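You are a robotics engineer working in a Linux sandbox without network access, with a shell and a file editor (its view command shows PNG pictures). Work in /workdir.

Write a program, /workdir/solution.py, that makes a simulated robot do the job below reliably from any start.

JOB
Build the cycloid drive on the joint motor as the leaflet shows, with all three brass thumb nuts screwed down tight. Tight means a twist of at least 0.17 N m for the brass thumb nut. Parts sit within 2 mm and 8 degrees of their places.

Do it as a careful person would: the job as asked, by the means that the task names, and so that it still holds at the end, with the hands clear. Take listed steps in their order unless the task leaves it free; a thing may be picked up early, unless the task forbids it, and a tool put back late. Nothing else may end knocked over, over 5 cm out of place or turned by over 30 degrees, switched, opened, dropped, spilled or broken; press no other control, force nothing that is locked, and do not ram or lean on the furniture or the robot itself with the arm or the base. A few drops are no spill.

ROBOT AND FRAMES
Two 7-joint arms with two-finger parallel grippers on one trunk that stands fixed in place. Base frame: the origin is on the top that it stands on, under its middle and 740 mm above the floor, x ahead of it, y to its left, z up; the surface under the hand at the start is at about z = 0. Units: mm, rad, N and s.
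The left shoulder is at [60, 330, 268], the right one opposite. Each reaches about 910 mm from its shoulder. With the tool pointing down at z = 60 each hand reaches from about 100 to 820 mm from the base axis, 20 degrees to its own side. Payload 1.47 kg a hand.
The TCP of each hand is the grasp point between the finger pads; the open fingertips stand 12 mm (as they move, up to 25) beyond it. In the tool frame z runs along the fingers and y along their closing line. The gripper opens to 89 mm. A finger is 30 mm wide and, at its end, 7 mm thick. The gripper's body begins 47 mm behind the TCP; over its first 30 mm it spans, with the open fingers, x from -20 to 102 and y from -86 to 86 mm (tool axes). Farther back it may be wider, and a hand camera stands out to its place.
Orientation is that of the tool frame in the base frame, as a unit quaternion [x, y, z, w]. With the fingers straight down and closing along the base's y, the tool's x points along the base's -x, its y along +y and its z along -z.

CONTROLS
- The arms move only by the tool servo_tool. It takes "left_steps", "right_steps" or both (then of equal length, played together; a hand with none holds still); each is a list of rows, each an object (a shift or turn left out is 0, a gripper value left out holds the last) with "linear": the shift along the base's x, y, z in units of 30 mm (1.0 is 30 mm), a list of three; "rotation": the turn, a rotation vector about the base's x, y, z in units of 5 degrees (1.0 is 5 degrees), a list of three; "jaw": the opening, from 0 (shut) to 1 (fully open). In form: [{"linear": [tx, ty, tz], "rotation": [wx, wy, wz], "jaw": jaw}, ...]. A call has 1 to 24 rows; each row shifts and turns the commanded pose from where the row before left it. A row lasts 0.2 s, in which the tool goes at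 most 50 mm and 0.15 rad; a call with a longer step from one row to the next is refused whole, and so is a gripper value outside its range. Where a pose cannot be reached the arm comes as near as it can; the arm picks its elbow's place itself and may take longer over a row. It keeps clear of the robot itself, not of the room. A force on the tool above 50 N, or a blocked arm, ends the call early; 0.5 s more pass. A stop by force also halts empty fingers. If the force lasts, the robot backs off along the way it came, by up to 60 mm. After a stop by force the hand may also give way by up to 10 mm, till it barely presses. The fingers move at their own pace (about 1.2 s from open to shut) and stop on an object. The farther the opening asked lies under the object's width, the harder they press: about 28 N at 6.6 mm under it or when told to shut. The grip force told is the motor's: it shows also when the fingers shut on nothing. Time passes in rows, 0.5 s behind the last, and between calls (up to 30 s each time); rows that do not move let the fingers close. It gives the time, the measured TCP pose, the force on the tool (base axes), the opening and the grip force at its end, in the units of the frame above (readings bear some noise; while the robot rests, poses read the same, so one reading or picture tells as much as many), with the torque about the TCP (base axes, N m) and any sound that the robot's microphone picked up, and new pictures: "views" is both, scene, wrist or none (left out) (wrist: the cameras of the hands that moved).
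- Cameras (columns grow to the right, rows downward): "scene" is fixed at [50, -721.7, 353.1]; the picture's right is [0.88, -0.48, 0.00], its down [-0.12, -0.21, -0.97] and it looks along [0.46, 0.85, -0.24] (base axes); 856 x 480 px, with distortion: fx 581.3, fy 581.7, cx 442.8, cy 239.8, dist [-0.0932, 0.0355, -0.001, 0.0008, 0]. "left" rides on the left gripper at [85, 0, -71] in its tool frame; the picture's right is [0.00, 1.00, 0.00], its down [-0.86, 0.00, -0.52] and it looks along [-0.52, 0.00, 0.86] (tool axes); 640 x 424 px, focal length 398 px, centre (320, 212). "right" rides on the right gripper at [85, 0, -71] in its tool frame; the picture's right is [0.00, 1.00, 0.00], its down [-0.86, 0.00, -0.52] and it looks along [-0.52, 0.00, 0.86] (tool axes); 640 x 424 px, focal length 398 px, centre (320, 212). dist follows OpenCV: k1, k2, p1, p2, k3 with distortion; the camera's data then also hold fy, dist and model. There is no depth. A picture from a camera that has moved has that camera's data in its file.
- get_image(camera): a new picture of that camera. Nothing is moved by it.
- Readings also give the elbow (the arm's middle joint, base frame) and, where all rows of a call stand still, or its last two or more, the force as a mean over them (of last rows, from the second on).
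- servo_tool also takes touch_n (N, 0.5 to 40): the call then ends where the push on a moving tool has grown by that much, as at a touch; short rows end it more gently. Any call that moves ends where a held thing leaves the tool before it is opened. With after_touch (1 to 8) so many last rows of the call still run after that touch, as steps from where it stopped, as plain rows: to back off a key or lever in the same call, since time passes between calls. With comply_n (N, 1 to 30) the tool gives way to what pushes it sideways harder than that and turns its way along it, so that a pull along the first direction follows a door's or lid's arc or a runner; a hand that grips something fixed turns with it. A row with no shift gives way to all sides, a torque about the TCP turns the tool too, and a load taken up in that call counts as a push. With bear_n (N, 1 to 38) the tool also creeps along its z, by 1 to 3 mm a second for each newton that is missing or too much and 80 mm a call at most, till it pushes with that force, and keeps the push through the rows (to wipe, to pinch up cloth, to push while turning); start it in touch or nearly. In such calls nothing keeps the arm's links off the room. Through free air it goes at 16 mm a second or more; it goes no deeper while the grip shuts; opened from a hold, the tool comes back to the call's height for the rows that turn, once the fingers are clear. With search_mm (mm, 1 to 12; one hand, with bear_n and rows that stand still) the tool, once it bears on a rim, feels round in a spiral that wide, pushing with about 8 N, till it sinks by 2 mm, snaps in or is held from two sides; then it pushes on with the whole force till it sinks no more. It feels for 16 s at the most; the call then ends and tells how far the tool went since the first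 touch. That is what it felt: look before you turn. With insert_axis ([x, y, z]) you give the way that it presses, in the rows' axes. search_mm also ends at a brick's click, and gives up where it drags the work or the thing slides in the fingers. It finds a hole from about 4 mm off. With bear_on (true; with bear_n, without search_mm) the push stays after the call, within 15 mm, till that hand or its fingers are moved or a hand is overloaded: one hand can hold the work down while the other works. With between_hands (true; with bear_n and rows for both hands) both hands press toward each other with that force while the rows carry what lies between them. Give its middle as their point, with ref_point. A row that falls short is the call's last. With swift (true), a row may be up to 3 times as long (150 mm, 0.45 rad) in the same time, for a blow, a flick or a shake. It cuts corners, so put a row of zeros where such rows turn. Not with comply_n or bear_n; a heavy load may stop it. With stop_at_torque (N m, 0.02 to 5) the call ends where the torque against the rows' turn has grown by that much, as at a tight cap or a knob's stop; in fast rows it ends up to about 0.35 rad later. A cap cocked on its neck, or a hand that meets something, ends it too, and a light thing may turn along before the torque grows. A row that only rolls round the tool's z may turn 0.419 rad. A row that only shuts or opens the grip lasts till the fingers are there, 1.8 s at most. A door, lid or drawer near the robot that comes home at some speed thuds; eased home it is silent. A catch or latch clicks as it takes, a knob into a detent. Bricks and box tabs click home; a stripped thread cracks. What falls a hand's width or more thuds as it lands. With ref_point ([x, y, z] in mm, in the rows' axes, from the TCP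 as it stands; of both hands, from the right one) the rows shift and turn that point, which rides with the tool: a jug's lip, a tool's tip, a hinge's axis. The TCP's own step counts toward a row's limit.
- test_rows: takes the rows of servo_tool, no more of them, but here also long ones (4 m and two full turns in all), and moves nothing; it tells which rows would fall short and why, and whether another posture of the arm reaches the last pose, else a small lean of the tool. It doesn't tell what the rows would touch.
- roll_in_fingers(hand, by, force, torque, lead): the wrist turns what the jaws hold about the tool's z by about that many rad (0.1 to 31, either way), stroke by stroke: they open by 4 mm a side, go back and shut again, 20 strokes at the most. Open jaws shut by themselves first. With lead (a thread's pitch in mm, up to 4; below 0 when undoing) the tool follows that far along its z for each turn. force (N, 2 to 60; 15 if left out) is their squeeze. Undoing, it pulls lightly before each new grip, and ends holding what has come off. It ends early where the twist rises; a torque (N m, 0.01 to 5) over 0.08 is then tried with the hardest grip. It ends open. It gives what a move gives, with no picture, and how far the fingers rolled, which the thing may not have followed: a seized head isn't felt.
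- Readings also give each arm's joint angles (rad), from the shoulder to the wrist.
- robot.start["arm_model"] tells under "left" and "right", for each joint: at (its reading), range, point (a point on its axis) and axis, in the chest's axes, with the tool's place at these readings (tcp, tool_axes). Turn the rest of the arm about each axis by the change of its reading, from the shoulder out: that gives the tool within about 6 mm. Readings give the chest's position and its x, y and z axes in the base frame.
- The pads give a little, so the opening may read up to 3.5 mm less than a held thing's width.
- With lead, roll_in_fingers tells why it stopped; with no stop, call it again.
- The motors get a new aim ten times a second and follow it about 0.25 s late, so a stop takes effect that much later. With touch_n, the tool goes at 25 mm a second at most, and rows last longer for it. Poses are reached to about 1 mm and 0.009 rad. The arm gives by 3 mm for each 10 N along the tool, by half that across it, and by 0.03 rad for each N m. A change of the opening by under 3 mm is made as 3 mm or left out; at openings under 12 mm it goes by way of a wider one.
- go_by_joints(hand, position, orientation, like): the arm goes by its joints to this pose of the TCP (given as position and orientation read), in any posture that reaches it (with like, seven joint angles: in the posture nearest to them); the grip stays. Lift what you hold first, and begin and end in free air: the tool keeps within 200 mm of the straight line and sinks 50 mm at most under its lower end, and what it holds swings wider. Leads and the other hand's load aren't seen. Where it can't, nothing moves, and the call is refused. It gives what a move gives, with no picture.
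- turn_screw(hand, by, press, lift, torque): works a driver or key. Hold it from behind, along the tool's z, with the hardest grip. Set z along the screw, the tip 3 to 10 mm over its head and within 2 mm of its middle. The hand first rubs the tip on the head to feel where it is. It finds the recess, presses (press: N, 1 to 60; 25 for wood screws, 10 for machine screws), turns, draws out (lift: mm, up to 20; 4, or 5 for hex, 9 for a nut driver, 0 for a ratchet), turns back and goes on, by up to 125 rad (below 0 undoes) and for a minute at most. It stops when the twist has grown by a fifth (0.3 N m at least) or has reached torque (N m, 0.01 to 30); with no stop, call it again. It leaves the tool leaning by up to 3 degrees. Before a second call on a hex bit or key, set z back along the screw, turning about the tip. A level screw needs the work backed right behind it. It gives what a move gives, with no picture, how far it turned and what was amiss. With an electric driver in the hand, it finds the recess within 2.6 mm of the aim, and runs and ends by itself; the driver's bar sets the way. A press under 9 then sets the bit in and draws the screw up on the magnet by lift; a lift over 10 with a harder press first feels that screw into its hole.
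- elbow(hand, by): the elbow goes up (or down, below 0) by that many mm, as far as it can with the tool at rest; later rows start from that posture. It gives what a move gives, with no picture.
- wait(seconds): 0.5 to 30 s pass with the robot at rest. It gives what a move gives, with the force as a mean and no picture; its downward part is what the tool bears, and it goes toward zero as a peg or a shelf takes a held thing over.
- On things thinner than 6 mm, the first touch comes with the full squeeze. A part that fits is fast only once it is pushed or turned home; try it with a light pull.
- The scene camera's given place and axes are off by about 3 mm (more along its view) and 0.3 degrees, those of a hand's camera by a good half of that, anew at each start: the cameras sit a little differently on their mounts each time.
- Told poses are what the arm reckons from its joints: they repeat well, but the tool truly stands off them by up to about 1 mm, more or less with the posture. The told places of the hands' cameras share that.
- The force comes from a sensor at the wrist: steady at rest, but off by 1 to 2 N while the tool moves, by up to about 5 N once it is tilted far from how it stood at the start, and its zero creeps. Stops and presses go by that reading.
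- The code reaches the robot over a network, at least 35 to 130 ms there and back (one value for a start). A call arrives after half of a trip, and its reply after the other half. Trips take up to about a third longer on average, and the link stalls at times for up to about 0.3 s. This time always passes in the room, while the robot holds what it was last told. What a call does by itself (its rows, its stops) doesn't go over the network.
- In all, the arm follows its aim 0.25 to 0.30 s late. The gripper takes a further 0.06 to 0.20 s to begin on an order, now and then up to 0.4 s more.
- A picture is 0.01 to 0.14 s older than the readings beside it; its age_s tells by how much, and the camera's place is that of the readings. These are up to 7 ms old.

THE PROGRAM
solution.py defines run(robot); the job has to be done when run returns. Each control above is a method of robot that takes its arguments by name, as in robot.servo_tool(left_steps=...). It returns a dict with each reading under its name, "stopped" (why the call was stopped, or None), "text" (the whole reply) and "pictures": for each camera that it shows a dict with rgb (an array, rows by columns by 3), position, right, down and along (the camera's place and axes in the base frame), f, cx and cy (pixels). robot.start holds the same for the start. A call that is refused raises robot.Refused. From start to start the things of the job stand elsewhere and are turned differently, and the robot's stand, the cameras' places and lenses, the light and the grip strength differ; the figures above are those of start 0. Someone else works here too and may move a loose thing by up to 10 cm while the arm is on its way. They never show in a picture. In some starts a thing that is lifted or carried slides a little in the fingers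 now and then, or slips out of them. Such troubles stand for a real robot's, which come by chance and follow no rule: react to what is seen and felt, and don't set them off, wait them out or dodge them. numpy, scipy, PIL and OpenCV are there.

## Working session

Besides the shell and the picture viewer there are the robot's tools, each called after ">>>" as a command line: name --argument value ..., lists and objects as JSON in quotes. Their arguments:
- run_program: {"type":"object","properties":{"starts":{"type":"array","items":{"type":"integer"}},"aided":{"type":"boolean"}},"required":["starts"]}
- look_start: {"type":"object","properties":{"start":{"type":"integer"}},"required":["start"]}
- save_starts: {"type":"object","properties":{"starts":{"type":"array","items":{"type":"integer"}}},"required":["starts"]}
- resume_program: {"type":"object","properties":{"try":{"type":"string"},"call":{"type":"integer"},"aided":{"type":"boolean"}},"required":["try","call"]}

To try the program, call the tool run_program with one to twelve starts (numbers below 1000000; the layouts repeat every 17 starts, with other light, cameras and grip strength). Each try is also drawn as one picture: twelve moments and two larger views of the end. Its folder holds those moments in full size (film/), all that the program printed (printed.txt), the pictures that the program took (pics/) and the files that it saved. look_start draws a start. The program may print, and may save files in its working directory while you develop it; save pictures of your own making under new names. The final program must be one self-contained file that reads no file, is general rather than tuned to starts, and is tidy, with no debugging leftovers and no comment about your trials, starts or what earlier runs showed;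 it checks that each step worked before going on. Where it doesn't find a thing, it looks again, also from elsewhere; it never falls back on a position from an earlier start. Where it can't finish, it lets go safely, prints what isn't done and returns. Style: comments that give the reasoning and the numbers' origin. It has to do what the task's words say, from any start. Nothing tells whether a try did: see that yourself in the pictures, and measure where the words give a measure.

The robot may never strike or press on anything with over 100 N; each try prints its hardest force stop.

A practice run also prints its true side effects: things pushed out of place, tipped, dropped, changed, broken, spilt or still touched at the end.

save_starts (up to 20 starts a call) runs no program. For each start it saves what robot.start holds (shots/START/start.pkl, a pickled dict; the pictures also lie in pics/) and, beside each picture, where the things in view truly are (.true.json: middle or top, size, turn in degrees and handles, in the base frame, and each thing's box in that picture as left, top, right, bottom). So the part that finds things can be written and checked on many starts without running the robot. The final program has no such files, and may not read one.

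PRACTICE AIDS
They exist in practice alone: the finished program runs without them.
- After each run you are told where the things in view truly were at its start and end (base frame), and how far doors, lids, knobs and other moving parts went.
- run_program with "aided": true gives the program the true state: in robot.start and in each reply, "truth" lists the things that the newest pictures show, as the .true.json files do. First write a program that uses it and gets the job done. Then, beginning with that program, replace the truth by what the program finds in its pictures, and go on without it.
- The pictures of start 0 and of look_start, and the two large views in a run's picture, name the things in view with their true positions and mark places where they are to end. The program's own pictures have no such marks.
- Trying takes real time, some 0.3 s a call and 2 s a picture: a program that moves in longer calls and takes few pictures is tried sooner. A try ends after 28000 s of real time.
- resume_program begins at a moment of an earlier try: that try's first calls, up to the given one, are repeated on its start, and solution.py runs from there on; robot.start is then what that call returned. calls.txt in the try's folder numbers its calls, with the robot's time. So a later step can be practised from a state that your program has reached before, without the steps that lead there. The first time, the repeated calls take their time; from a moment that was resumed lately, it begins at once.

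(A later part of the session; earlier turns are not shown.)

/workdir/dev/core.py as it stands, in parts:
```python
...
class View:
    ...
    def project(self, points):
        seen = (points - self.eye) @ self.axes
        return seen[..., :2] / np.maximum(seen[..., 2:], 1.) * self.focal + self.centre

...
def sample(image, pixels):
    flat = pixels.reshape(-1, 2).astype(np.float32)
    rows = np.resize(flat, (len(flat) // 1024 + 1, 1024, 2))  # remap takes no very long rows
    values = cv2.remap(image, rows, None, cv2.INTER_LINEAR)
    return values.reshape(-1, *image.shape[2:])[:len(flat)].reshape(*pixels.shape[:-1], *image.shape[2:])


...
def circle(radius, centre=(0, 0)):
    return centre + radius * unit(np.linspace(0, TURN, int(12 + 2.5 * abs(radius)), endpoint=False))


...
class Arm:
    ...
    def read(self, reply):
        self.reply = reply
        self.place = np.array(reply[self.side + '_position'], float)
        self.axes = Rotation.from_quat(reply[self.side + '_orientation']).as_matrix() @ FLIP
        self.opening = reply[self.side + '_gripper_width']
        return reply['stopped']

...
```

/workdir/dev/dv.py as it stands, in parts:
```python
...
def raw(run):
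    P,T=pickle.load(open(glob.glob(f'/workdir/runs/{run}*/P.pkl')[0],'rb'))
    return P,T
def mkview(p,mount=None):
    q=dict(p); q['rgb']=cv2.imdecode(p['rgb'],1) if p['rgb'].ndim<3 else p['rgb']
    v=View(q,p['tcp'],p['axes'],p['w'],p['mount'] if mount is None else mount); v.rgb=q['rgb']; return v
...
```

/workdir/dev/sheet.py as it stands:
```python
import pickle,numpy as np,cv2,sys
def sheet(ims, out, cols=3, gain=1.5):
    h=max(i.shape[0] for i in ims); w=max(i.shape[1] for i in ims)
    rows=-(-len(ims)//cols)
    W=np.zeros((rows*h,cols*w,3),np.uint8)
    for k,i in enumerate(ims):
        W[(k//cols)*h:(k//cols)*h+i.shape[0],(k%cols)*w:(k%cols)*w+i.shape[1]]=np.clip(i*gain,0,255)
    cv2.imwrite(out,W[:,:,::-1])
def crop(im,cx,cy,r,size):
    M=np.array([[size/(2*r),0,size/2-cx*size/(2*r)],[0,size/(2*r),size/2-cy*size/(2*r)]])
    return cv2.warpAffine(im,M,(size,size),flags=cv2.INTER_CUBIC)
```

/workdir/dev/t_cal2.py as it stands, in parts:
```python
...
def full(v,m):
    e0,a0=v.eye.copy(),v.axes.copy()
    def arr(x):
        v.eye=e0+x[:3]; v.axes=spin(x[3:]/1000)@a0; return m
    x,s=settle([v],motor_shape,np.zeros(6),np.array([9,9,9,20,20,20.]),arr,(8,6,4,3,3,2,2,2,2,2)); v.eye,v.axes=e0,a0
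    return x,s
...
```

```bash
cd /workdir/dev; cat > t1.py <<'E'
exec(open('/workdir/dev/dv.py').read())
import collections
runs=['013']+[f'015_start{i}' for i in (0,2,3,4,5,6)]
R={'roller':(5.5,14),'nut':(7,13),'disc':(30,8),'cover':(22,18),'small bearing':(8.8,14),'large bearing':(15.3,10),'hub':(20,21)}
for r in runs:
    P,T=raw(r); L=collections.defaultdict(list)
    for n,p in P.items():
        for name,p0,p1,sh,hand in p.get('fits',[]):
            if hand or p1[2]>10: continue
            v=mkview(p); hsv=cv2.cvtColor(v.image,cv2.COLOR_RGB2HSV)
            c=circle(R[name][0]); px=v.project(np.c_[c,np.full(len(c),R[name][1])]+p1[:3]); px=px[sample(v.free,px)>0].round().astype(int)
            h=hsv[px[:,1],px[:,0]]; h[:,0]=(h[:,0]+60)%360-60; L[name].append(h)
    print(r,' | '.join(f"{k[:5]} H{np.percentile(np.concatenate(v)[:,0],[5,50,95]).round().astype(int)} S{np.median(np.concatenate(v)[:,1]):.2f} V{np.median(np.concatenate(v)[:,2]):.2f}" for k,v in L.items()))
print(p['right'],p['position'])
E
python3 t1.py
```

```text
013 rolle H[33 35 37] S0.92 V0.86 | small H[4 6 8] S0.85 V0.73 | disc H[13 24 25] S0.93 V1.15 | hub H[  6  44 259] S0.04 V0.88 | large H[214 216 219] S0.87 V0.69 | cover H[212 213 215] S0.96 V1.09 | nut H[43 44 45] S0.98 V0.83
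015_start0 rolle H[32 35 36] S0.88 V0.87
015_start2 rolle H[33 36 37] S0.85 V0.92 | small H[ 0  7 10] S0.71 V0.69 | disc H[16 25 27] S0.94 V1.09 | hub H[18 43 57] S0.06 V0.79 | large H[215 217 219] S0.84 V0.57 | cover H[212 213 216] S0.93 V1.13 | nut H[43 45 45] S0.97 V0.81
015_start3 rolle H[34 36 37] S0.93 V0.86 | small H[ 8 10 11] S0.85 V0.75 | disc H[22 26 27] S0.98 V1.10 | hub H[38 46 54] S0.11 V0.74 | large H[214 218 219] S0.82 V0.71 | cover H[211 211 213] S0.97 V0.88 | nut H[44 44 45] S0.97 V0.96
015_start4 rolle H[33 35 37] S0.92 V0.78 | small H[5 8 9] S0.78 V0.73 | disc H[13 24 25] S0.91 V1.13 | hub H[36 46 55] S0.05 V0.80 | large H[215 219 222] S0.79 V0.73 | cover H[211 212 214] S0.95 V1.02 | nut H[44 44 45] S0.98 V1.00
015_start5 rolle H[34 36 37] S0.92 V0.84 | small H[6 7 9] S0.79 V0.70 | disc H[17 25 26] S0.94 V1.02 | hub H[ 34  76 227] S0.03 V0.86 | large H[216 219 221] S0.79 V0.73 | cover H[211 212 213] S0.97 V0.77 | nut H[39 45 46] S0.96 V0.97
015_start6 rolle H[34 35 36] S0.94 V0.85 | small H[6 8 9] S0.87 V0.68 | disc H[17 24 25] S0.95 V1.09 | hub H[ 6 42 53] S0.04 V0.83 | large H[216 218 220] S0.85 V0.65 | cover H[211 212 213] S0.97 V0.81 | nut H[44 44 45] S0.97 V0.94
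[-0.51 -0.86 -0.01] [376.  -67.7 221.4]
```

```bash
cd /workdir/dev; ls -la; wc -l p*.py core_v1.py tail.py; cat mk.sh; cat p1_base.py p2_view.py
```

```text
total 280
drwxr-xr-x 3 agent agent  4096 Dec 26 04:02 .
drwxr-xr-x 7 agent agent  4096 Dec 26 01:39 ..
-rw-r--r-- 1 agent agent  2818 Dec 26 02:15 base2.py
-rw-r--r-- 1 agent agent   476 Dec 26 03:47 brief.sh
-rw-r--r-- 1 agent agent 52931 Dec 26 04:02 core.py
-rw-r--r-- 1 agent agent 51709 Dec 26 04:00 core_v1.py
-rw-r--r-- 1 agent agent  2068 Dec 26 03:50 dv.py
-rw-r--r-- 1 agent agent   810 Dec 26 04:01 e.py
-rw-r--r-- 1 agent agent   411 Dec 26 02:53 ed.py
-rw-r--r-- 1 agent agent  1178 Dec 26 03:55 exp_elbow.py
-rw-r--r-- 1 agent agent   571 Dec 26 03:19 exp_hub.py
-rw-r--r-- 1 agent agent  1373 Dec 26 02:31 exp_reach.py
-rw-r--r-- 1 agent agent   810 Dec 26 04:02 exp_settle.py
-rw-r--r-- 1 agent agent   833 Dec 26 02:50 exp_small.py
-rw-r--r-- 1 agent agent  1041 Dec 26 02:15 exp_survey.py
-rw-r--r-- 1 agent agent 18276 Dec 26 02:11 layouts.pkl
-rw-r--r-- 1 agent agent   209 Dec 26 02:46 mk.sh
drwxr-xr-x 2 agent agent  4096 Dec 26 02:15 old
-rw-r--r-- 1 agent agent  3887 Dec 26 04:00 p1_base.py
-rw-r--r-- 1 agent agent  2805 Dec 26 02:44 p2_view.py
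-rw-r--r-- 1 agent agent 13883 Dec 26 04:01 p3_shapes.py
-rw-r--r-- 1 agent agent  8205 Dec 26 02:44 p4_survey.py
-rw-r--r-- 1 agent agent  5082 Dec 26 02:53 p5_arm.py
-rw-r--r-- 1 agent agent 19069 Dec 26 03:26 p6_job.py
-rw-r--r-- 1 agent agent   559 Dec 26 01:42 sheet.py
-rw-r--r-- 1 agent agent   957 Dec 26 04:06 t1.py
-rw-r--r-- 1 agent agent   521 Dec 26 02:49 t_cal.py
-rw-r--r-- 1 agent agent   895 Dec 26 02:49 t_cal2.py
-rw-r--r-- 1 agent agent  1942 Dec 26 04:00 t_dims.py
-rw-r--r-- 1 agent agent  1130 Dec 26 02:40 t_fit.py
-rw-r--r-- 1 agent agent  1670 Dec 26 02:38 t_survey.py
-rw-r--r-- 1 agent agent  3299 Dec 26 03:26 tail.py
    99 p1_base.py
    57 p2_view.py
   263 p3_shapes.py
   157 p4_survey.py
    99 p5_arm.py
   383 p6_job.py
  1039 core_v1.py
    56 tail.py
  2153 total
cd /workdir/dev; cat p1_base.py p2_view.py p3_shapes.py p4_survey.py p5_arm.py p6_job.py > core.py; cat core.py tail.py $1 > ../solution.py; python3 -m pyflakes core.py 2>/dev/null || python3 -c "import core"
"""Builds the cycloid drive on the joint motor, in the leaflet's order.

The hand cameras survey the table and are calibrated on the motor. Each part is looked at from close by, gripped,
measured in the fingers, lowered by touch and checked in a picture. Lengths are in mm, angles in rad; the sizes of the
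parts and of the gripper were measured in the hand cameras' pictures.
"""
from collections import namedtuple

import cv2
import numpy as np
from scipy.spatial.transform import Rotation

TURN = 2 * np.pi


class Trouble(Exception):
    """A step went wrong in a way that the program can't mend."""


def unit(angle):
    return np.stack([np.cos(angle), np.sin(angle)], -1)


def bearing(vector):
    return np.arctan2(vector[1], vector[0])


def wrap(angle, period=TURN):
    return (angle + period / 2) % period - period / 2


def spin(vector):
    return Rotation.from_rotvec(vector).as_matrix()


def lattice(*axes):
    return np.stack(np.meshgrid(*axes, indexing='ij'), -1)


def attitude(yaw, lean=0., twist=0.):
    """Axes turned by twist about z, then leant by lifting the side that x points to, then turned by yaw."""
    return Rotation.from_euler('ZYZ', [yaw, -lean, twist]).as_matrix()


def placed(points, pose):
    """Where the points of a thing are when it stands at the pose (x, y, z, yaw[, lean[, twist]])."""
    return points @ attitude(*pose[3:]).T + pose[:3]


def pose_of(place, axes):
    """The pose with these axes; a lean about y alone is told as such, with no yaw."""
    up = axes[:, 2]
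    yaw = bearing(-up) if abs(up[1]) > .05 else 0.
    lean = np.arctan2(-unit(yaw) @ up[:2], up[2])
    return np.r_[place, yaw, lean, bearing(axes[:, 0] @ attitude(yaw, lean))]


def drum(x, y, radius, bottom, top):
    """Points round an upright cylinder."""
    angle, z = lattice(np.arange(16) * TURN / 16, np.linspace(bottom, top, 8)).reshape(-1, 2).T
    return np.c_[[x, y] + radius * unit(angle), z]


# ---------------------------------------------------------------- the robot's build

SHOULDER = {'left': np.array([60., 330.]), 'right': np.array([60., -330.])}
FULL_OPENING = 89.

# Upright cylinders (x, y, radius, bottom, top): the arms' feet, columns and shoulders, the trunk and its bracket.
ROBOT = [(*at, *size) for at in SHOULDER.values() for size in ((64, 0, 12), (50, 0, 200), (70, 200, 340))] \
    + [(0, 0, 47, 0, 60), (0, 0, 40, 60, 400), (45, 0, 30, 75, 115)]

# The hand frame is the tool frame turned over: x points to the camera's side and z up the wrist.
FLIP = np.diag([1., -1., -1.])
# Boxes (x0, x1, y0, y1, z0, z1) in the hand frame. A finger's count y from its pad and z from its tip.
FINGER = [(-15, 15, 0, 7, 0, 20), (-15, 15, 0, 12.5, 20, 43), (-16, 16, 0, 28, 43, 63), (-18, 18, 0, 44, 63, 95)]
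BODY = [(-25, 32, -54, 54, 43, 150), (-56, -25, -35, 35, 78, 118), (30, 103, -24, 24, 59, 85),
        (103, 116, -24, 24, 70, 97), (-40, 40, -40, 40, 150, 280)]


def tip_reach(opening):
    """How far the fingertips stand beyond the TCP; the fingers swing back as they open."""
    return np.interp(opening, [30, 45, 60, 89], [25.1, 23.7, 21, 12.3])


def finger_boxes(opening):
    return [(x0, x1, *sorted(side * (opening / 2 + np.array([y0, y1]))), z0 - tip_reach(opening), z1 - tip_reach(opening))
            for x0, x1, y0, y1, z0, z1 in FINGER for side in (-1, 1)]


def hand_points(opening):
    """Points on the hand's surface: close together on the fingers, which pass between pins, sparse elsewhere."""
    points = []
    for box in finger_boxes(opening) + BODY:
        low, high = np.array(box[::2], float), np.array(box[1::2], float)
        counts = np.ceil((high - low) / ([3.5, 3.5, 10] if low[2] < 10 else 18)).astype(int) + 1
        block = lattice(*map(np.linspace, low, high, counts)).reshape(-1, 3)
        points.append(block[((block == low) | (block == high)).any(1)])
    return np.concatenate(points)


# ---------------------------------------------------------------- pictures

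class View:
    """A picture of a hand camera, scaled so that the grey table reads 1 in all three colours."""

    def __init__(self, picture, place, axes, opening, mount):
        rgb = picture['rgb'].astype(np.float32)
        plain = (np.ptp(rgb, axis=2) < .25 * rgb.max(2)) & (rgb.min(2) > 30)
        grey = np.median(rgb[plain][::7], 0) if plain.mean() > .02 else rgb.mean() + 1
        self.image = cv2.GaussianBlur(rgb / grey, (0, 0), .6)
        self.focal, self.centre = picture['f'], np.array([picture['cx'], picture['cy']]) - .5
        u, _, vt = np.linalg.svd(np.stack([picture[key] for key in ('right', 'down', 'along')], 1))
        self.told = np.array(picture['position'], float), u @ vt
        self.hand = place, axes
        self.remount(mount)
        self.free = np.zeros(rgb.shape[:2], np.uint8)
        self.free[3:-3, 3:-3] = 1
        for box in finger_boxes(opening)[:6]:
            self.block(place + lattice(box[:2], box[2:4], box[4:]).reshape(-1, 3) @ axes.T, self.free)

    def remount(self, mount):
        """mount: how far the camera is off its told place, in its own axes (mm, mrad)."""
        self.eye = self.told[0] + self.told[1] @ mount[:3]
        self.axes = self.told[1] @ spin(mount[3:] / 1000)

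    def in_hand(self):
        """Goes over to the hand frame, in which a held part stands still."""
        place, axes = self.hand
        self.eye, self.axes = (self.eye - place) @ axes, axes.T @ self.axes
        return self

    def project(self, points):
        seen = (points - self.eye) @ self.axes
        return seen[..., :2] / np.maximum(seen[..., 2:], 1.) * self.focal + self.centre

    def ground(self, pixels, z):
        rays = np.c_[(pixels - self.centre) / self.focal, np.ones(len(pixels))] @ self.axes.T
        return self.eye + rays * (z - self.eye[2]) / np.minimum(rays[:, 2:], -.05)

    def block(self, corners, mask):
        """Clears from the mask what lies behind the convex body with these corners."""
        corners = corners[(corners - self.eye) @ self.axes[:, 2] > 15]
        if len(corners) > 2:
            cv2.fillConvexPoly(mask, cv2.convexHull(self.project(corners).round().astype(np.int32)), 0)

    def warmth(self):
        """About 0.5 on bronze, brass and orange, 0 on grey, -0.5 on blue, whatever the shade."""
        return (self.image[..., 0] - self.image[..., 2]) / (self.image.sum(2) + .25)


def sample(image, pixels):
    flat = pixels.reshape(-1, 2).astype(np.float32)
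    rows = np.resize(flat, (len(flat) // 1024 + 1, 1024, 2))  # remap takes no very long rows
    values = cv2.remap(image, rows, None, cv2.INTER_LINEAR)
    return values.reshape(-1, *image.shape[2:])[:len(flat)].reshape(*pixels.shape[:-1], *image.shape[2:])
```

```bash
cd /workdir/dev; cat p3_shapes.py
```

```text
# ---------------------------------------------------------------- shapes, and fitting them to pictures

# How the inner side of an edge differs from the outer: weights of red, green and blue, and whether the sign is known.
WARM, BLUE, RED = (1, 0, -1, 1), (-1, 0, 1, 1), (1, -1, 0, 1)
DARK, LIGHT, STEEL = (-.33, -.33, -.33, 1), (.33, .33, .33, 1), (.33, .33, .33, 0)

PINS = 40 * unit(np.arange(8) * TURN / 8)
POSTS = 63 * unit(np.arange(3) * TURN / 3)
HUB_PINS = 21 * unit(np.arange(7) * TURN / 7)
ECCENTRIC = 3.


def edges(points, outward, look, rise=0., along=None):
    """One row for each point of an edge: its place, the way out of the body, the edge's direction and its look."""
    outward = np.c_[outward, np.full(len(points), rise)]
    along = np.cross([0, 0, 1], outward) if along is None else np.broadcast_to(along, points.shape)
    return np.c_[points, outward, along, np.tile(look, (len(points), 1))]


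def curve_normals(curve):
    step = np.roll(curve, -1, 0) - np.roll(curve, 1, 0)
    return step[:, ::-1] * [1, -1] / np.linalg.norm(step, axis=1)[:, None]


def outline(curve, bottom, top, look, eye, ends=slice(None)):
    """Silhouette of a prism on an anticlockwise curve: the rims where just one of wall and end face shows."""
    curve, outward, rows = curve[ends], curve_normals(curve)[ends], []
    facing = ((eye[:2] - curve) * outward).sum(1) > 0
    for z, rise in ((bottom, -1), (top, 1)):
        rim = facing != ((eye[2] - z) * rise > 0)
        rows.append(edges(np.c_[curve, np.full(len(curve), z)], outward, look, rise / 2)[rim])
    return np.concatenate(rows)


def circle(radius, centre=(0, 0)):
    return centre + radius * unit(np.linspace(0, TURN, int(12 + 2.5 * abs(radius)), endpoint=False))


def ring(radius, z, look, eye):
    """A circle on the top of a thing or, at z = 0, on its underside. With a radius below 0 the look lies outside it."""
    curve = circle(radius)
    rows = edges(np.c_[curve, np.full(len(curve), z)], curve / radius, look)
    return rows[:len(rows) if (eye[2] - z) * (1 if z else -1) > .2 * np.hypot(*eye[:2]) else 0]


def flanks(centre, radius, bottom, top, look, eye):
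    """The two straight edges of a cylinder's silhouette; none where it is seen nearly end on."""
    to_eye = eye[:2] - centre
    distance = np.hypot(*to_eye)
    count = int((top - bottom) / 2.5 + 2) if distance > radius + .15 * abs(eye[2] - top) else 0
    outward = unit(bearing(to_eye) + np.repeat([-1, 1], count) * np.arccos(min(radius / distance, 1)))
    return edges(np.c_[centre + radius * outward, np.tile(np.linspace(bottom, top, count), 2)], outward, look, along=[0, 0, 1])


def barrel(radius, bottom, top, look, eye, centre=(0, 0)):
    """The whole silhouette of a cylinder."""
    return np.r_[outline(circle(radius, centre), bottom, top, look, eye), flanks(centre, radius, bottom + 1, top - 1, look, eye)]


def unhidden(rows, eye, cylinders):
    """Those edge points that none of the cylinders (x, y, radius, bottom, top) hides."""
    rows, (x, y, radius, bottom, top) = np.concatenate(rows), np.array(cylinders, float).T
    start = rows[:, None, :3] + .8 * rows[:, None, 3:6] + .002 * (eye - rows[:, None, :3])
    ray, offset = eye - start, np.c_[x, y] - start[..., :2]
    enter, leave = np.sort([(z - start[..., 2]) / (ray[..., 2] + 1e-9) for z in (bottom, top)], 0).clip(0, 1)
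    nearest = np.clip((offset * ray[..., :2]).sum(2) / (ray[..., :2] ** 2).sum(2), enter, leave)
    miss = np.linalg.norm(offset - nearest[..., None] * ray[..., :2], axis=2)
    return rows[~((leave > enter) & (miss < radius)).any(1)]


def motor_shape(eye):
    side = np.c_[np.full(28, 75.), np.linspace(-71, 71, 28)]
    plate = np.concatenate([side @ spin([0, 0, k * TURN / 4])[:2, :2].T for k in range(4)])
    deck = outline(circle(72), 38, 45.3, LIGHT, eye)
    behind = deck[:, :3] + (deck[:, :3] - eye) * (4 - deck[:, 2:3]) / (deck[:, 2:3] - eye[2])
    beyond = abs(behind[:, :2]).max(1) - 75
    deck[beyond > 0, 9:] = STEEL
    rows = [outline(plate, 0, 4, DARK, eye), deck[abs(beyond) > 3]]
    rows += [flanks(pin, 3, 48, 59, STEEL, eye) for pin in PINS] + [flanks(post, 6, 48, 67, STEEL, eye) for post in POSTS]
    return unhidden(rows, eye, [(0, 0, 72, 38, 45.3), (0, 0, 9, 46, 77)] + [(*pin, 3, 46, 63) for pin in PINS]
                    + [(*post, 6, 46, 71) for post in POSTS] + [(*post, 3, 71, 89) for post in POSTS])


def cam_shape(eye):
    return unhidden([barrel(6.4, 46, 60, STEEL, eye)], eye, [(0, 0, 5, 46, 60)])


def roller_shape(eye):
    return np.concatenate([barrel(6.7, .7, 13.2, WARM, eye)] + [ring(3.9, z, DARK, eye) for z in (0, 14)])


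def nut_shape(eye):
    rows = [barrel(11.45, 4.8, 12.9, WARM, eye), barrel(7.8, .4, 4, WARM, eye), ring(7.6, 0, STEEL, eye)]
    return unhidden(rows + [ring(3.5, z, DARK, eye) for z in (0, 13)], eye, [(0, 0, 11.4, 4, 12.5), (0, 0, 7.6, .4, 5)])


def bearing_shape(eye, radius, height, seal, colour):
    return np.concatenate([barrel(radius - .2, .6, height - .8, STEEL, eye)]
                          + [ring(rim, z, colour, eye) for rim in (-seal[0], seal[1]) for z in (0, height)])


def small_bearing_shape(eye):
    return bearing_shape(eye, 11, 14, (8, 9.6), RED)


def large_bearing_shape(eye):
    return bearing_shape(eye, 18.5, 10, (14.3, 16.3), BLUE)


def lobes():
    """The cycloid that runs round eight rollers of radius 7 on the pin circle, with a lobe along x."""
    angle = np.linspace(0, TURN, 140, endpoint=False)
    path = 40 * unit(angle) + ECCENTRIC * unit(8 * angle)
    normal = 40 * unit(angle) + 8 * ECCENTRIC * unit(8 * angle)
    return path - 7.65 * normal / np.linalg.norm(normal, axis=1)[:, None]


def disc_shape(eye):
    return unhidden([outline(lobes(), 0, 7.7, WARM, eye), ring(14.5, 18, STEEL, eye)], eye, [(0, 0, 14.8, 8, 18)])


def hub_shape(eye):
    rows = [barrel(26.8, 16, 20.5, STEEL, eye), ring(26.4, 21, STEEL, eye), ring(11, 50, STEEL, eye), flanks((0, 0), 12, 24, 47, STEEL, eye)]
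    return unhidden(rows + [barrel(2.5, .6, 17, DARK, eye, pin) for pin in HUB_PINS], eye, [(0, 0, 26.8, 15.5, 20.9), (0, 0, 11.8, 21, 49.5)])


def cover_shape(eye):
    along = np.linspace(28, 61, 14)
    edge = np.c_[along, np.interp(along, [28, 63], [14.7, 10.2])]
    arm = np.r_[edge * [1, -1], [63, 0] + 10.2 * unit(np.linspace(-1.4, 1.4, 13)), edge[::-1]]
    rows = [outline(arm @ attitude(k * TURN / 3)[:2, :2].T, 0, 6, BLUE, eye, slice(1, -1)) for k in range(3)]
    return np.r_[unhidden(rows, eye, [(0, 0, 24.3, 0, 18)]), ring(24.3, 18, STEEL, eye), ring(19.4, 18, STEEL, eye)]


def sighted(view, shape, pose):
    """The shape's edge points that the view shows: place on the thing, pixel, outward normal in the picture, look."""
    rows = shape((view.eye - pose[:3]) @ attitude(*pose[3:]))
    pixels, out, ahead = (view.project(placed(rows[:, :3] + shift, pose)) for shift in (0, .2 * rows[:, 3:6], .2 * rows[:, 6:9]))
    normals = (ahead - pixels)[:, ::-1] * [1, -1]
    normals *= np.sign((normals * (out - pixels)).sum(1))[:, None] / (np.linalg.norm(normals, axis=1)[:, None] + 1e-9)
    shown = (sample(view.free, pixels + 3 * normals) > 0) & (sample(view.free, pixels - 3 * normals) > 0)
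    return rows[shown, :3], pixels[shown], normals[shown], rows[shown, 9:]


def contrast(view, pixels, normals, looks, gap=1.):
    """How well the step across each pixel fits its look. The last axis but one of pixels runs over the edge points."""
    step = ((sample(view.image, pixels - gap * normals) - sample(view.image, pixels + gap * normals)) * looks[:, :3]).sum(-1)
    return np.where(looks[:, 3] > 0, step, abs(step))


def nearest_edges(view, pixels, normals, looks, reach):
    """Distance along the normals to the best edge within reach (px), and its strength; 0 where there is none."""
    offsets = np.arange(-reach - .5, reach + .6, .5)
    steps = contrast(view, pixels + offsets[:, None, None] * normals, normals, looks)
    best = steps.argmax(0)
    middle = np.clip(best, 1, len(offsets) - 2)
    before, peak, after = (steps[middle + k, np.arange(len(best))] for k in (-1, 0, 1))
    shift = offsets[middle] + .25 * np.clip((before - after) / np.minimum(before - 2 * peak + after, -1e-6), -1, 1)
    return shift, np.where(best == middle, peak, 0)


FAINT = .02  # the least step that counts as an edge: a few times the grain of a blurred picture


def search(view, shape, pose, reach, yaws=(0,), step=1.):
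    """The pose within reach (mm) sideways and among these turns at which the shape's edges show best."""
    side = np.arange(-reach, reach + step / 2, step)
    shifts, found = lattice(side, side, [0]).reshape(-1, 1, 3), []
    gap = max(1.5, .7 * step * view.focal / np.linalg.norm(view.eye - pose[:3]))
    for yaw in yaws:
        turned = np.r_[pose[:-1], pose[-1] + yaw]
        points, _, normals, looks = sighted(view, shape, turned)
        steps = contrast(view, view.project(placed(points, turned) + shifts), normals, looks, gap)
        scores = np.tanh(steps / (5 * FAINT)).sum(1) / (len(points) + 10)
        found.append((scores.max(), *(turned[:3] + shifts[scores.argmax(), 0]), *turned[3:]))
    return np.array(max(found)[1:])


def settle(views, shape, values, spread, arrange, reaches):
    """Robust least squares on the edges. arrange(values) sets the views up and gives the pose; spread is the prior.

    Blur makes a body look a little larger or smaller all round. That swell is fitted too, or it would pass for nearness.
    """
    first = values = np.r_[values, 0.]
    prior = np.r_[spread, .7] ** -2.
    for reach in reaches:
        pose = arrange(values[:-1])
        sights = [sighted(view, shape, pose) for view in views]
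        shift, strength = np.concatenate([nearest_edges(view, *sight[1:], reach) for view, sight in zip(views, sights)], 1)
        shift -= values[-1]
        slopes = []
        for nudge in np.diag(np.minimum(spread, .01)):
            pose = arrange(values[:-1] + nudge)
            slopes.append(np.concatenate([((view.project(placed(points, pose)) - pixels) * normals).sum(1)
                                          for view, (points, pixels, normals, _) in zip(views, sights)]) / nudge.sum())
        slopes = np.array(slopes + [np.ones(len(shift))])
        # Neighbouring points err alike, so they count as fewer than they are.
        weight = np.clip(strength / FAINT - 1, 0, 2) / (1 + (shift / (.35 * reach)) ** 2) * 2 / np.sqrt(len(shift) + 4)
        values = values + np.linalg.solve((slopes * weight) @ slopes.T + np.diag(prior),
                                          (slopes * weight) @ shift + (first - values) * prior)
    arrange(values[:-1])
    return values[:-1], ((strength > 2 * FAINT) & (abs(shift) < 1.2)).sum() / (len(shift) + 5)


def fit(views, shape, pose, spread=(3, 3, .01, .05), reaches=(4, 4, 3, 3, 2, 2, 2)):
    """The pose at which the shape lies on its edges, and the share of the edges that bear it out."""
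    return settle(views, shape, pose, np.array(spread, float), lambda values: values, reaches)


def calibrate(views, motor):
    """The motor's pose and the camera's true mount, from views all round the motor."""
    def arrange(values):
        for view in views:
            view.remount(values[4:])
        return values[:4]

    spread = np.array([10, 10, .001, .1, 2, 2, 2, 3, 3, 3])
    values, share = settle(views, motor_shape, np.r_[motor, np.zeros(6)], spread, arrange, (16, 12, 9, 7, 5, 4, 3, 3, 2, 2, 2, 2))
    return values[:4], values[4:], share


def find_cam(views, motor):
    """The direction in which the cam stands off the motor's axis, in the motor's frame."""
    def pose(angle):
        return np.r_[placed(np.r_[ECCENTRIC * unit(angle[0]), 0], motor), 0]

    tries = [settle(views, cam_shape, np.array([angle]), np.array([.5]), pose, (3, 3, 2, 2)) for angle in np.arange(12) * TURN / 12]
    return max(tries, key=lambda result: result[1])[0][0]


# shape: its edges; solids: cylinders that hold it; width: where it is gripped; tips: the fingertips' height on it;
# period: the turn after which it looks the same; entry and seat: the height of its underside where it first has to
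# fit and where it rests.
Kind = namedtuple('Kind', 'shape solids width tips period entry seat')
COVER_SOLIDS = [(0, 0, 24.5, 0, 18)] + [(*(post * at / 63), radius, 0, 6) for post in POSTS
                                        for at, radius in ((32, 16), (48, 13.5), (63, 10.5))]
KINDS = {
    'roller': Kind(roller_shape, [(0, 0, 7, 0, 14)], 14, 2.5, 0, 63, 46),
    'small bearing': Kind(small_bearing_shape, [(0, 0, 11, 0, 14)], 22, 3, 0, 60, 46),
    'disc': Kind(disc_shape, [(0, 0, 36, 0, 8), (0, 0, 15, 0, 18)], 30, 10, TURN / 7, 60, 46),
    'hub': Kind(hub_shape, [(0, 0, 27, 0, 21), (0, 0, 12, 0, 50)], 24, 30, TURN / 7, 64, 48),
    'large bearing': Kind(large_bearing_shape, [(0, 0, 18.5, 0, 10)], 37, 2, 0, 98, 69),
    'cover': Kind(cover_shape, COVER_SOLIDS, 49, 8.5, TURN / 3, 89, 71),
    'nut': Kind(nut_shape, [(0, 0, 12, 0, 13)], 23.5, 3, 0, 89, 82.3),
}
MOTOR_SOLIDS = [(0, 0, 75, 0, 4), (0, 0, 72, 0, 46), (0, 0, 9.5, 46, 60), (0, 0, 3, 46, 77)] \
    + [(x, y, 25, 0, 7) for x in (-58, 58) for y in (-58, 58)] + [(*pin, 3, 46, 63) for pin in PINS] \
    + [(*post, radius, 46, top) for post in POSTS for radius, top in ((6, 71), (3, 89))]


def solids_at(solids, pose):
    solids = np.array(solids, float)
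    base = placed(solids[:, [0, 1, 3]], pose)
    return np.c_[base[:, :2], solids[:, 2], base[:, 2], solids[:, 4] + pose[2]]


def locate(view, name, pose, reach, spread=(3, 3, .01, .05), swing=0.):
    """Searches for a part round this pose, turned by up to swing, and fits it. Gives its pose and the edges' share."""
    kind = KINDS[name]
    yaws = np.linspace(-swing, swing, 2 * int(swing / .05) + 1) if kind.period else [0]
    return fit([view], kind.shape, search(view, kind.shape, pose, reach, yaws), spread)
```

```bash
cd /workdir/dev; cat p4_survey.py p5_arm.py
```

```text
# ---------------------------------------------------------------- finding things on the table

CELL = 2.
TABLE = lattice(np.arange(20, 760, CELL), np.arange(-540, 640, CELL))
LEAFLET_SLOPE = np.tan(np.radians(64))


def flatten(view, layer, z):
    """The layer as seen from above on the level z, on the cells of TABLE."""
    return sample(layer.astype(np.float32), view.project(np.dstack([TABLE, np.full(TABLE.shape[:2], z)])))


def annulus(inner, outer, order=0):
    steps = np.arange(-int(outer / CELL) - 1, int(outer / CELL) + 2) * CELL
    offset = steps[:, None] + 1j * steps
    weight = np.clip(np.minimum(abs(offset) - inner, outer - abs(offset)) / CELL + .5, 0, 1)
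    return weight / weight.sum() * np.exp(1j * order * np.angle(offset))


def ring_mean(flat, inner, outer):
    return cv2.filter2D(flat, -1, annulus(inner, outer).real)


def roundness(view, radius, z):
    """Near 1 where a circle of edges, light or dark, runs round a cell."""
    along_x, along_y = np.gradient(flatten(view, np.log(view.image.mean(2) + .1), z))
    doubled = (along_x + 1j * along_y) ** 2 / (along_x ** 2 + along_y ** 2 + .03 ** 2)
    kernel = annulus(radius - 1, radius + 1, 2)
    return cv2.filter2D(doubled.real, -1, kernel.real) + cv2.filter2D(doubled.imag, -1, kernel.imag)


def best_cell(scores, masks):
    """The cell with the best mean over the views that show it; lone views count less."""
    slack = np.ones((3, 3), np.uint8)  # the views agree to about one cell
    total = sum(cv2.dilate(score, slack) * mask for score, mask in zip(scores, masks))
    mean = cv2.GaussianBlur(total / (sum(masks) + .5), (0, 0), 1)
    return TABLE.reshape(-1, 2)[mean.argmax()], mean.max()


def find_motor(views):
    """The motor shows as a round deck over a black plate."""
    scores = [roundness(view, 72, 45) + ring_mean(flatten(view, view.image.mean(2) < .35, 4), 70, 90) for view in views]
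    return best_cell(scores, [ring_mean(flatten(view, view.free, 45), 0, 72) ** 2 for view in views])


def find_leaflet(views, motor):
    """Pose of the middle of the leaflet's front edge, by its two lower rows: pictures with blank paper between."""
    marks = np.array([(100, 30, 1), (100, 50, 1), (-75, 45, .5), (-120, 45, .5), (-97, 22, .5), (-97, 65, .5),
                      (175, 45, -1), (20, 45, -1), (-25, 45, -1), (-170, 45, -1)]
                     + [(across, 115, 1) for across in (-150, -50, 50, 150)]
                     + [(across, 125, -1) for across in (-195, -100, -8, 107)])  # across, height, inked or blank
    points = np.c_[marks[:, 1] / LEAFLET_SLOPE, marks[:, :2]]
    yaws = np.radians(np.arange(-12, 13, 2))
    places = lattice(np.arange(160, 320, 4), np.arange(-200, 200, 4), [0]).reshape(-1, 1, 1, 3) + [*motor[:2], 0]
    points = places + np.array([placed(points, [0, 0, 0, yaw]) for yaw in yaws])
    ink = seen = 0
    for view in views:
        mask = view.free.copy()
        view.block(drum(*motor[:2], 110, 0, 50), mask)
        darkest = view.image.min(2)
        paper = cv2.morphologyEx(darkest, cv2.MORPH_CLOSE, np.ones((91, 91)))
        layer = cv2.GaussianBlur(np.clip(2 * (1 - darkest / (paper + .01)), 0, 1), (0, 0), 4)
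        both = sample(np.dstack([layer * mask, mask]).astype(np.float32), view.project(points))
        ink, seen = ink + both[..., 0], seen + both[..., 1]
    score = ((ink + .1) / (seen + .3)) @ marks[:, 2] / 8
    i, j = np.unravel_index(score.argmax(), score.shape)
    return np.r_[places[i, 0, 0], yaws[j]], score.max()


def leaflet_points(pose):
    """The leaflet is an A3 sheet, 420 mm wide, that leans back over its own foot to a height of 265 mm."""
    across, z, back = lattice(np.linspace(-214, 214, 15), np.linspace(0, 265, 12), [0, 1]).reshape(-1, 3).T
    return placed(np.c_[np.where(back, 195 - z * 60 / 265, z / LEAFLET_SLOPE - 3), across, z], pose)


def open_table(view, motor, leaflet):
    """Mask of the pixels that show the table with nothing fixed in front of it."""
    mask = view.free.copy()
    plate = placed(lattice([-76, 76], [-76, 76], [0, 4]).reshape(-1, 3), motor)
    for body in [plate, drum(*motor[:2], 74, 0, 46), drum(*motor[:2], 72, 46, 98), leaflet_points(leaflet)] \
            + [drum(*cylinder) for cylinder in ROBOT]:
        view.block(body, mask)
    return mask


def coloured_patches(view, mask):
    """(name, x, y, yaw) of each whole warm or blue patch, told apart by its cross-section in mm2."""
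    warmth, rim = view.warmth(), cv2.erode(mask, np.ones((3, 3), np.uint8)) == 0
    for colour, sizes in ((warmth > .2, (('roller', 100, 330), ('nut', 330, 800), ('disc', 1800, 5000))),
                          (warmth < -.25, (('cover', 2500, 8000),))):
        patches = cv2.morphologyEx(colour.astype(np.uint8), cv2.MORPH_CLOSE, np.ones((3, 3), np.uint8)) * mask
        for contour in cv2.findContours(patches, cv2.RETR_EXTERNAL, cv2.CHAIN_APPROX_NONE)[0]:
            if len(contour) < 12 or rim[contour[:, 0, 1], contour[:, 0, 0]].mean() > .15:
                continue
            whole = contour if len(sizes) == 1 else cv2.convexHull(contour)  # the hull bridges glare on metal
            filled = cv2.drawContours(np.zeros_like(mask), [whole], 0, 1, -1)
            points = view.ground(np.argwhere(filled)[:, ::-1], 6)
            size = ((points - view.eye) @ view.axes[:, 2]) ** 3
            middle = np.average(points, 0, size)
            area = (size / np.linalg.norm(points - view.eye, axis=1)).sum() / view.focal ** 2
            spokes = ((points[:, :2] - middle[:2]) @ [1, 1j]) ** 3 @ size
            for name, least, most in sizes:
                if least < area <= most and patches[filled > 0].mean() > .45:
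                    yield name, *middle[:2], np.angle(spokes) / 3


def seal(view, look, radius, z):
    """How much more of its colour the ring of a bearing's seal has than the steel inside and outside it."""
    flat = flatten(view, view.image @ np.float32(look[:3]) / (view.image.sum(2) + .5), z)
    steel = np.maximum(ring_mean(flat, 0, radius - 3), ring_mean(flat, radius + 3, radius + 6))
    return ring_mean(flat, radius - 1, radius + 1) - steel


STEEL_SCORES = {
    'hub': lambda view: roundness(view, 27, 21) + roundness(view, 12, 50),
    'large bearing': lambda view: roundness(view, 18.5, 7) + roundness(view, 12, 10) + 5 * seal(view, BLUE, 15.2, 10),
    'small bearing': lambda view: roundness(view, 11, 9) + roundness(view, 6.5, 14) + 5 * seal(view, RED, 8.8, 14),
}


class Part:
    def __init__(self, name, pose):
        self.name, self.pose, self.kind = name, np.array(pose, float), KINDS[name]

    def solids(self):
        return solids_at(self.kind.solids, self.pose)


def find_parts(views, masks, wanted, zone):
    """The likeliest places within the zone (a mask of TABLE's cells) for as many parts of each name as wanted."""
    parts, zone = [], zone.copy()

    def accept(name, x, y, yaw=0.):
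        parts.append(Part(name, [x, y, 0, yaw]))
        for *centre, radius, _, _ in parts[-1].solids():
            zone[np.linalg.norm(TABLE - centre, axis=2) < radius + 7] = False

    patches = [patch for view, mask in zip(views, masks) for patch in coloured_patches(view, mask)]
    for name in ('cover', 'disc', 'nut', 'roller'):
        votes = np.array([patch[1:] for patch in patches if patch[0] == name]).reshape(-1, 3)
        for _ in range(wanted[name]):
            cells = ((votes[:, :2] - TABLE[0, 0]) / CELL).round()
            votes = votes[sample(zone.astype(np.uint8), cells[:, ::-1]) > 0]
            if len(votes):
                near = np.linalg.norm(votes[:, None, :2] - votes[:, :2], axis=2) < 10
                group = votes[near[near.sum(1).argmax()]]
                accept(name, *np.median(group[:, :2], 0), bearing(unit(3 * group[:, 2]).sum(0)) / 3)
    for name, score in STEEL_SCORES.items():
        if wanted[name]:
            _, _, radius, _, top = KINDS[name].solids[0]
            shown = [(ring_mean(flatten(view, mask, top), 0, radius) > .9) * zone.astype(np.float32) for view, mask in zip(views, masks)]
            place, quality = best_cell([score(view) for view in views], shown)
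            if quality > .4:
                accept(name, *place)
    return parts


# ---------------------------------------------------------------- moving an arm

class Arm:
    """One arm. A pose is (x, y, z, yaw, lean) of its hand frame, with the yaw not wrapped: joint 7 has its ends."""

    def __init__(self, robot, side):
        self.robot, self.side, self.shoulder = robot, side, SHOULDER[side]
        self.mount, self.motor = np.zeros(6), None
        self.read(robot.start)
        self.aim = self.place, self.axes

    def read(self, reply):
        self.reply = reply
        self.place = np.array(reply[self.side + '_position'], float)
        self.axes = Rotation.from_quat(reply[self.side + '_orientation']).as_matrix() @ FLIP
        self.opening = reply[self.side + '_gripper_width']
        return reply['stopped']

    def call(self, control, **arguments):
        """A control that moves the arm by itself, after which rows count from where the tool stands."""
        stopped = self.read(control(**arguments))
        self.aim = self.place, self.axes
        return stopped

    def outward(self, place):
        """The yaw that puts the camera on the far side from the shoulder: the middle of joint 7's range."""
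        return bearing(place[:2] - self.shoulder)

    def pose(self):
        place, axes = self.aim
        roll = self.reply[self.side + '_joint angles'][6] * (1 if self.side == 'left' else -1)
        about = self.outward(place) + roll
        return np.r_[place, about + wrap(bearing(axes[:, 1]) - TURN / 4 - about), np.arctan2(axes[2, 0], axes[2, 2])]

    def arc(self, start, goal, step=40., turn=.13):
        """Poses from start to goal that swing round the shoulder, so that the arm never folds up on the way."""
        first, last = (np.r_[np.hypot(*(pose[:2] - self.shoulder)), self.outward(pose), pose[2:]] for pose in (start, goal))
        change = last - first
        length = np.linalg.norm(change[:3] * [1, max(first[0], last[0]), 1])
        count = int(np.ceil(max(length / step, np.hypot(*change[3:]) / turn, 1)))
        way = first + np.arange(1, count + 1)[:, None] / count * change
        return list(np.c_[self.shoulder + way[:, :1] * unit(way[:, 1]), way[:, 2:]])

    def through(self, stops, **steps):
        stops = [self.pose(), *stops]
        return [pose for start, goal in zip(stops, stops[1:]) for pose in self.arc(start, goal, **steps)]

    def rows(self, frames):
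        frames = [self.aim, *frames]
        return [{'linear': list((place - before) / 30),
                 'rotation': list(Rotation.from_matrix(axes @ turned.T).as_rotvec(degrees=True) / 5)}
                for (before, turned), (place, axes) in zip(frames, frames[1:])]

    def reaches(self, stops):
        for step in (80, 160, 400):  # test_rows takes 24 rows
            way = self.through(stops, step=step, turn=step / 200)
            if len(way) <= 24:
                rows = self.rows([(pose[:3], attitude(*pose[3:])) for pose in way])
                return 'every row is in reach' in self.robot.test_rows(**{self.side + '_steps': rows})['text']
        return False

    def play(self, frames, opening=None, **options):
        """Moves through (place, axes) frames. Gives why it stopped on the way, or None."""
        for first in range(0, len(frames), 24):
            rows = self.rows(frames[first:first + 24])
            if opening is not None:
                rows[0]['jaw'] = opening / FULL_OPENING
            stopped = self.read(self.robot.servo_tool(**{self.side + '_steps': rows}, **options))
            self.aim = frames[first + len(rows) - 1]
            if stopped or np.linalg.norm(self.place - self.aim[0]) > 5:
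                self.aim = self.place, self.axes
                return stopped or 'the arm fell short'
        return None

    def go(self, stops, opening=None, step=40., **options):
        return self.play([(pose[:3], attitude(*pose[3:])) for pose in self.through(stops, step=step)], opening, **options)

    def shift(self, by, turn=(0, 0, 0), step=20., **options):
        """A straight move from the commanded pose."""
        count = int(np.ceil(max(np.linalg.norm(by) / step, np.linalg.norm(turn) / .1, 1)))
        return self.play([(self.aim[0] + share * np.array(by), spin(share * np.array(turn)) @ self.aim[1])
                          for share in np.arange(1, count + 1) / count], **options)

    def home_in(self, goal):
        """The arm reaches poses in steps of about 1 mm and 0.01 rad. This takes the step that is nearest the goal."""
        for _ in range(3):
            off, turn = goal[:3] - self.place, Rotation.from_matrix(attitude(*goal[3:]) @ self.axes.T).as_rotvec()
            if abs(off[:2]).max() < .6 and abs(turn).max() < .007:
                return
            self.shift(np.round(off * .9), turn * (abs(turn) > .006))

    def jaws(self, opening):
        self.read(self.robot.servo_tool(**{self.side + '_steps': [{'jaw': opening / FULL_OPENING}]}))

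    def look(self):
        picture = self.robot.get_image(camera=self.side)['pictures'][self.side]
        return View(picture, self.place, self.axes, self.opening, self.mount)
```

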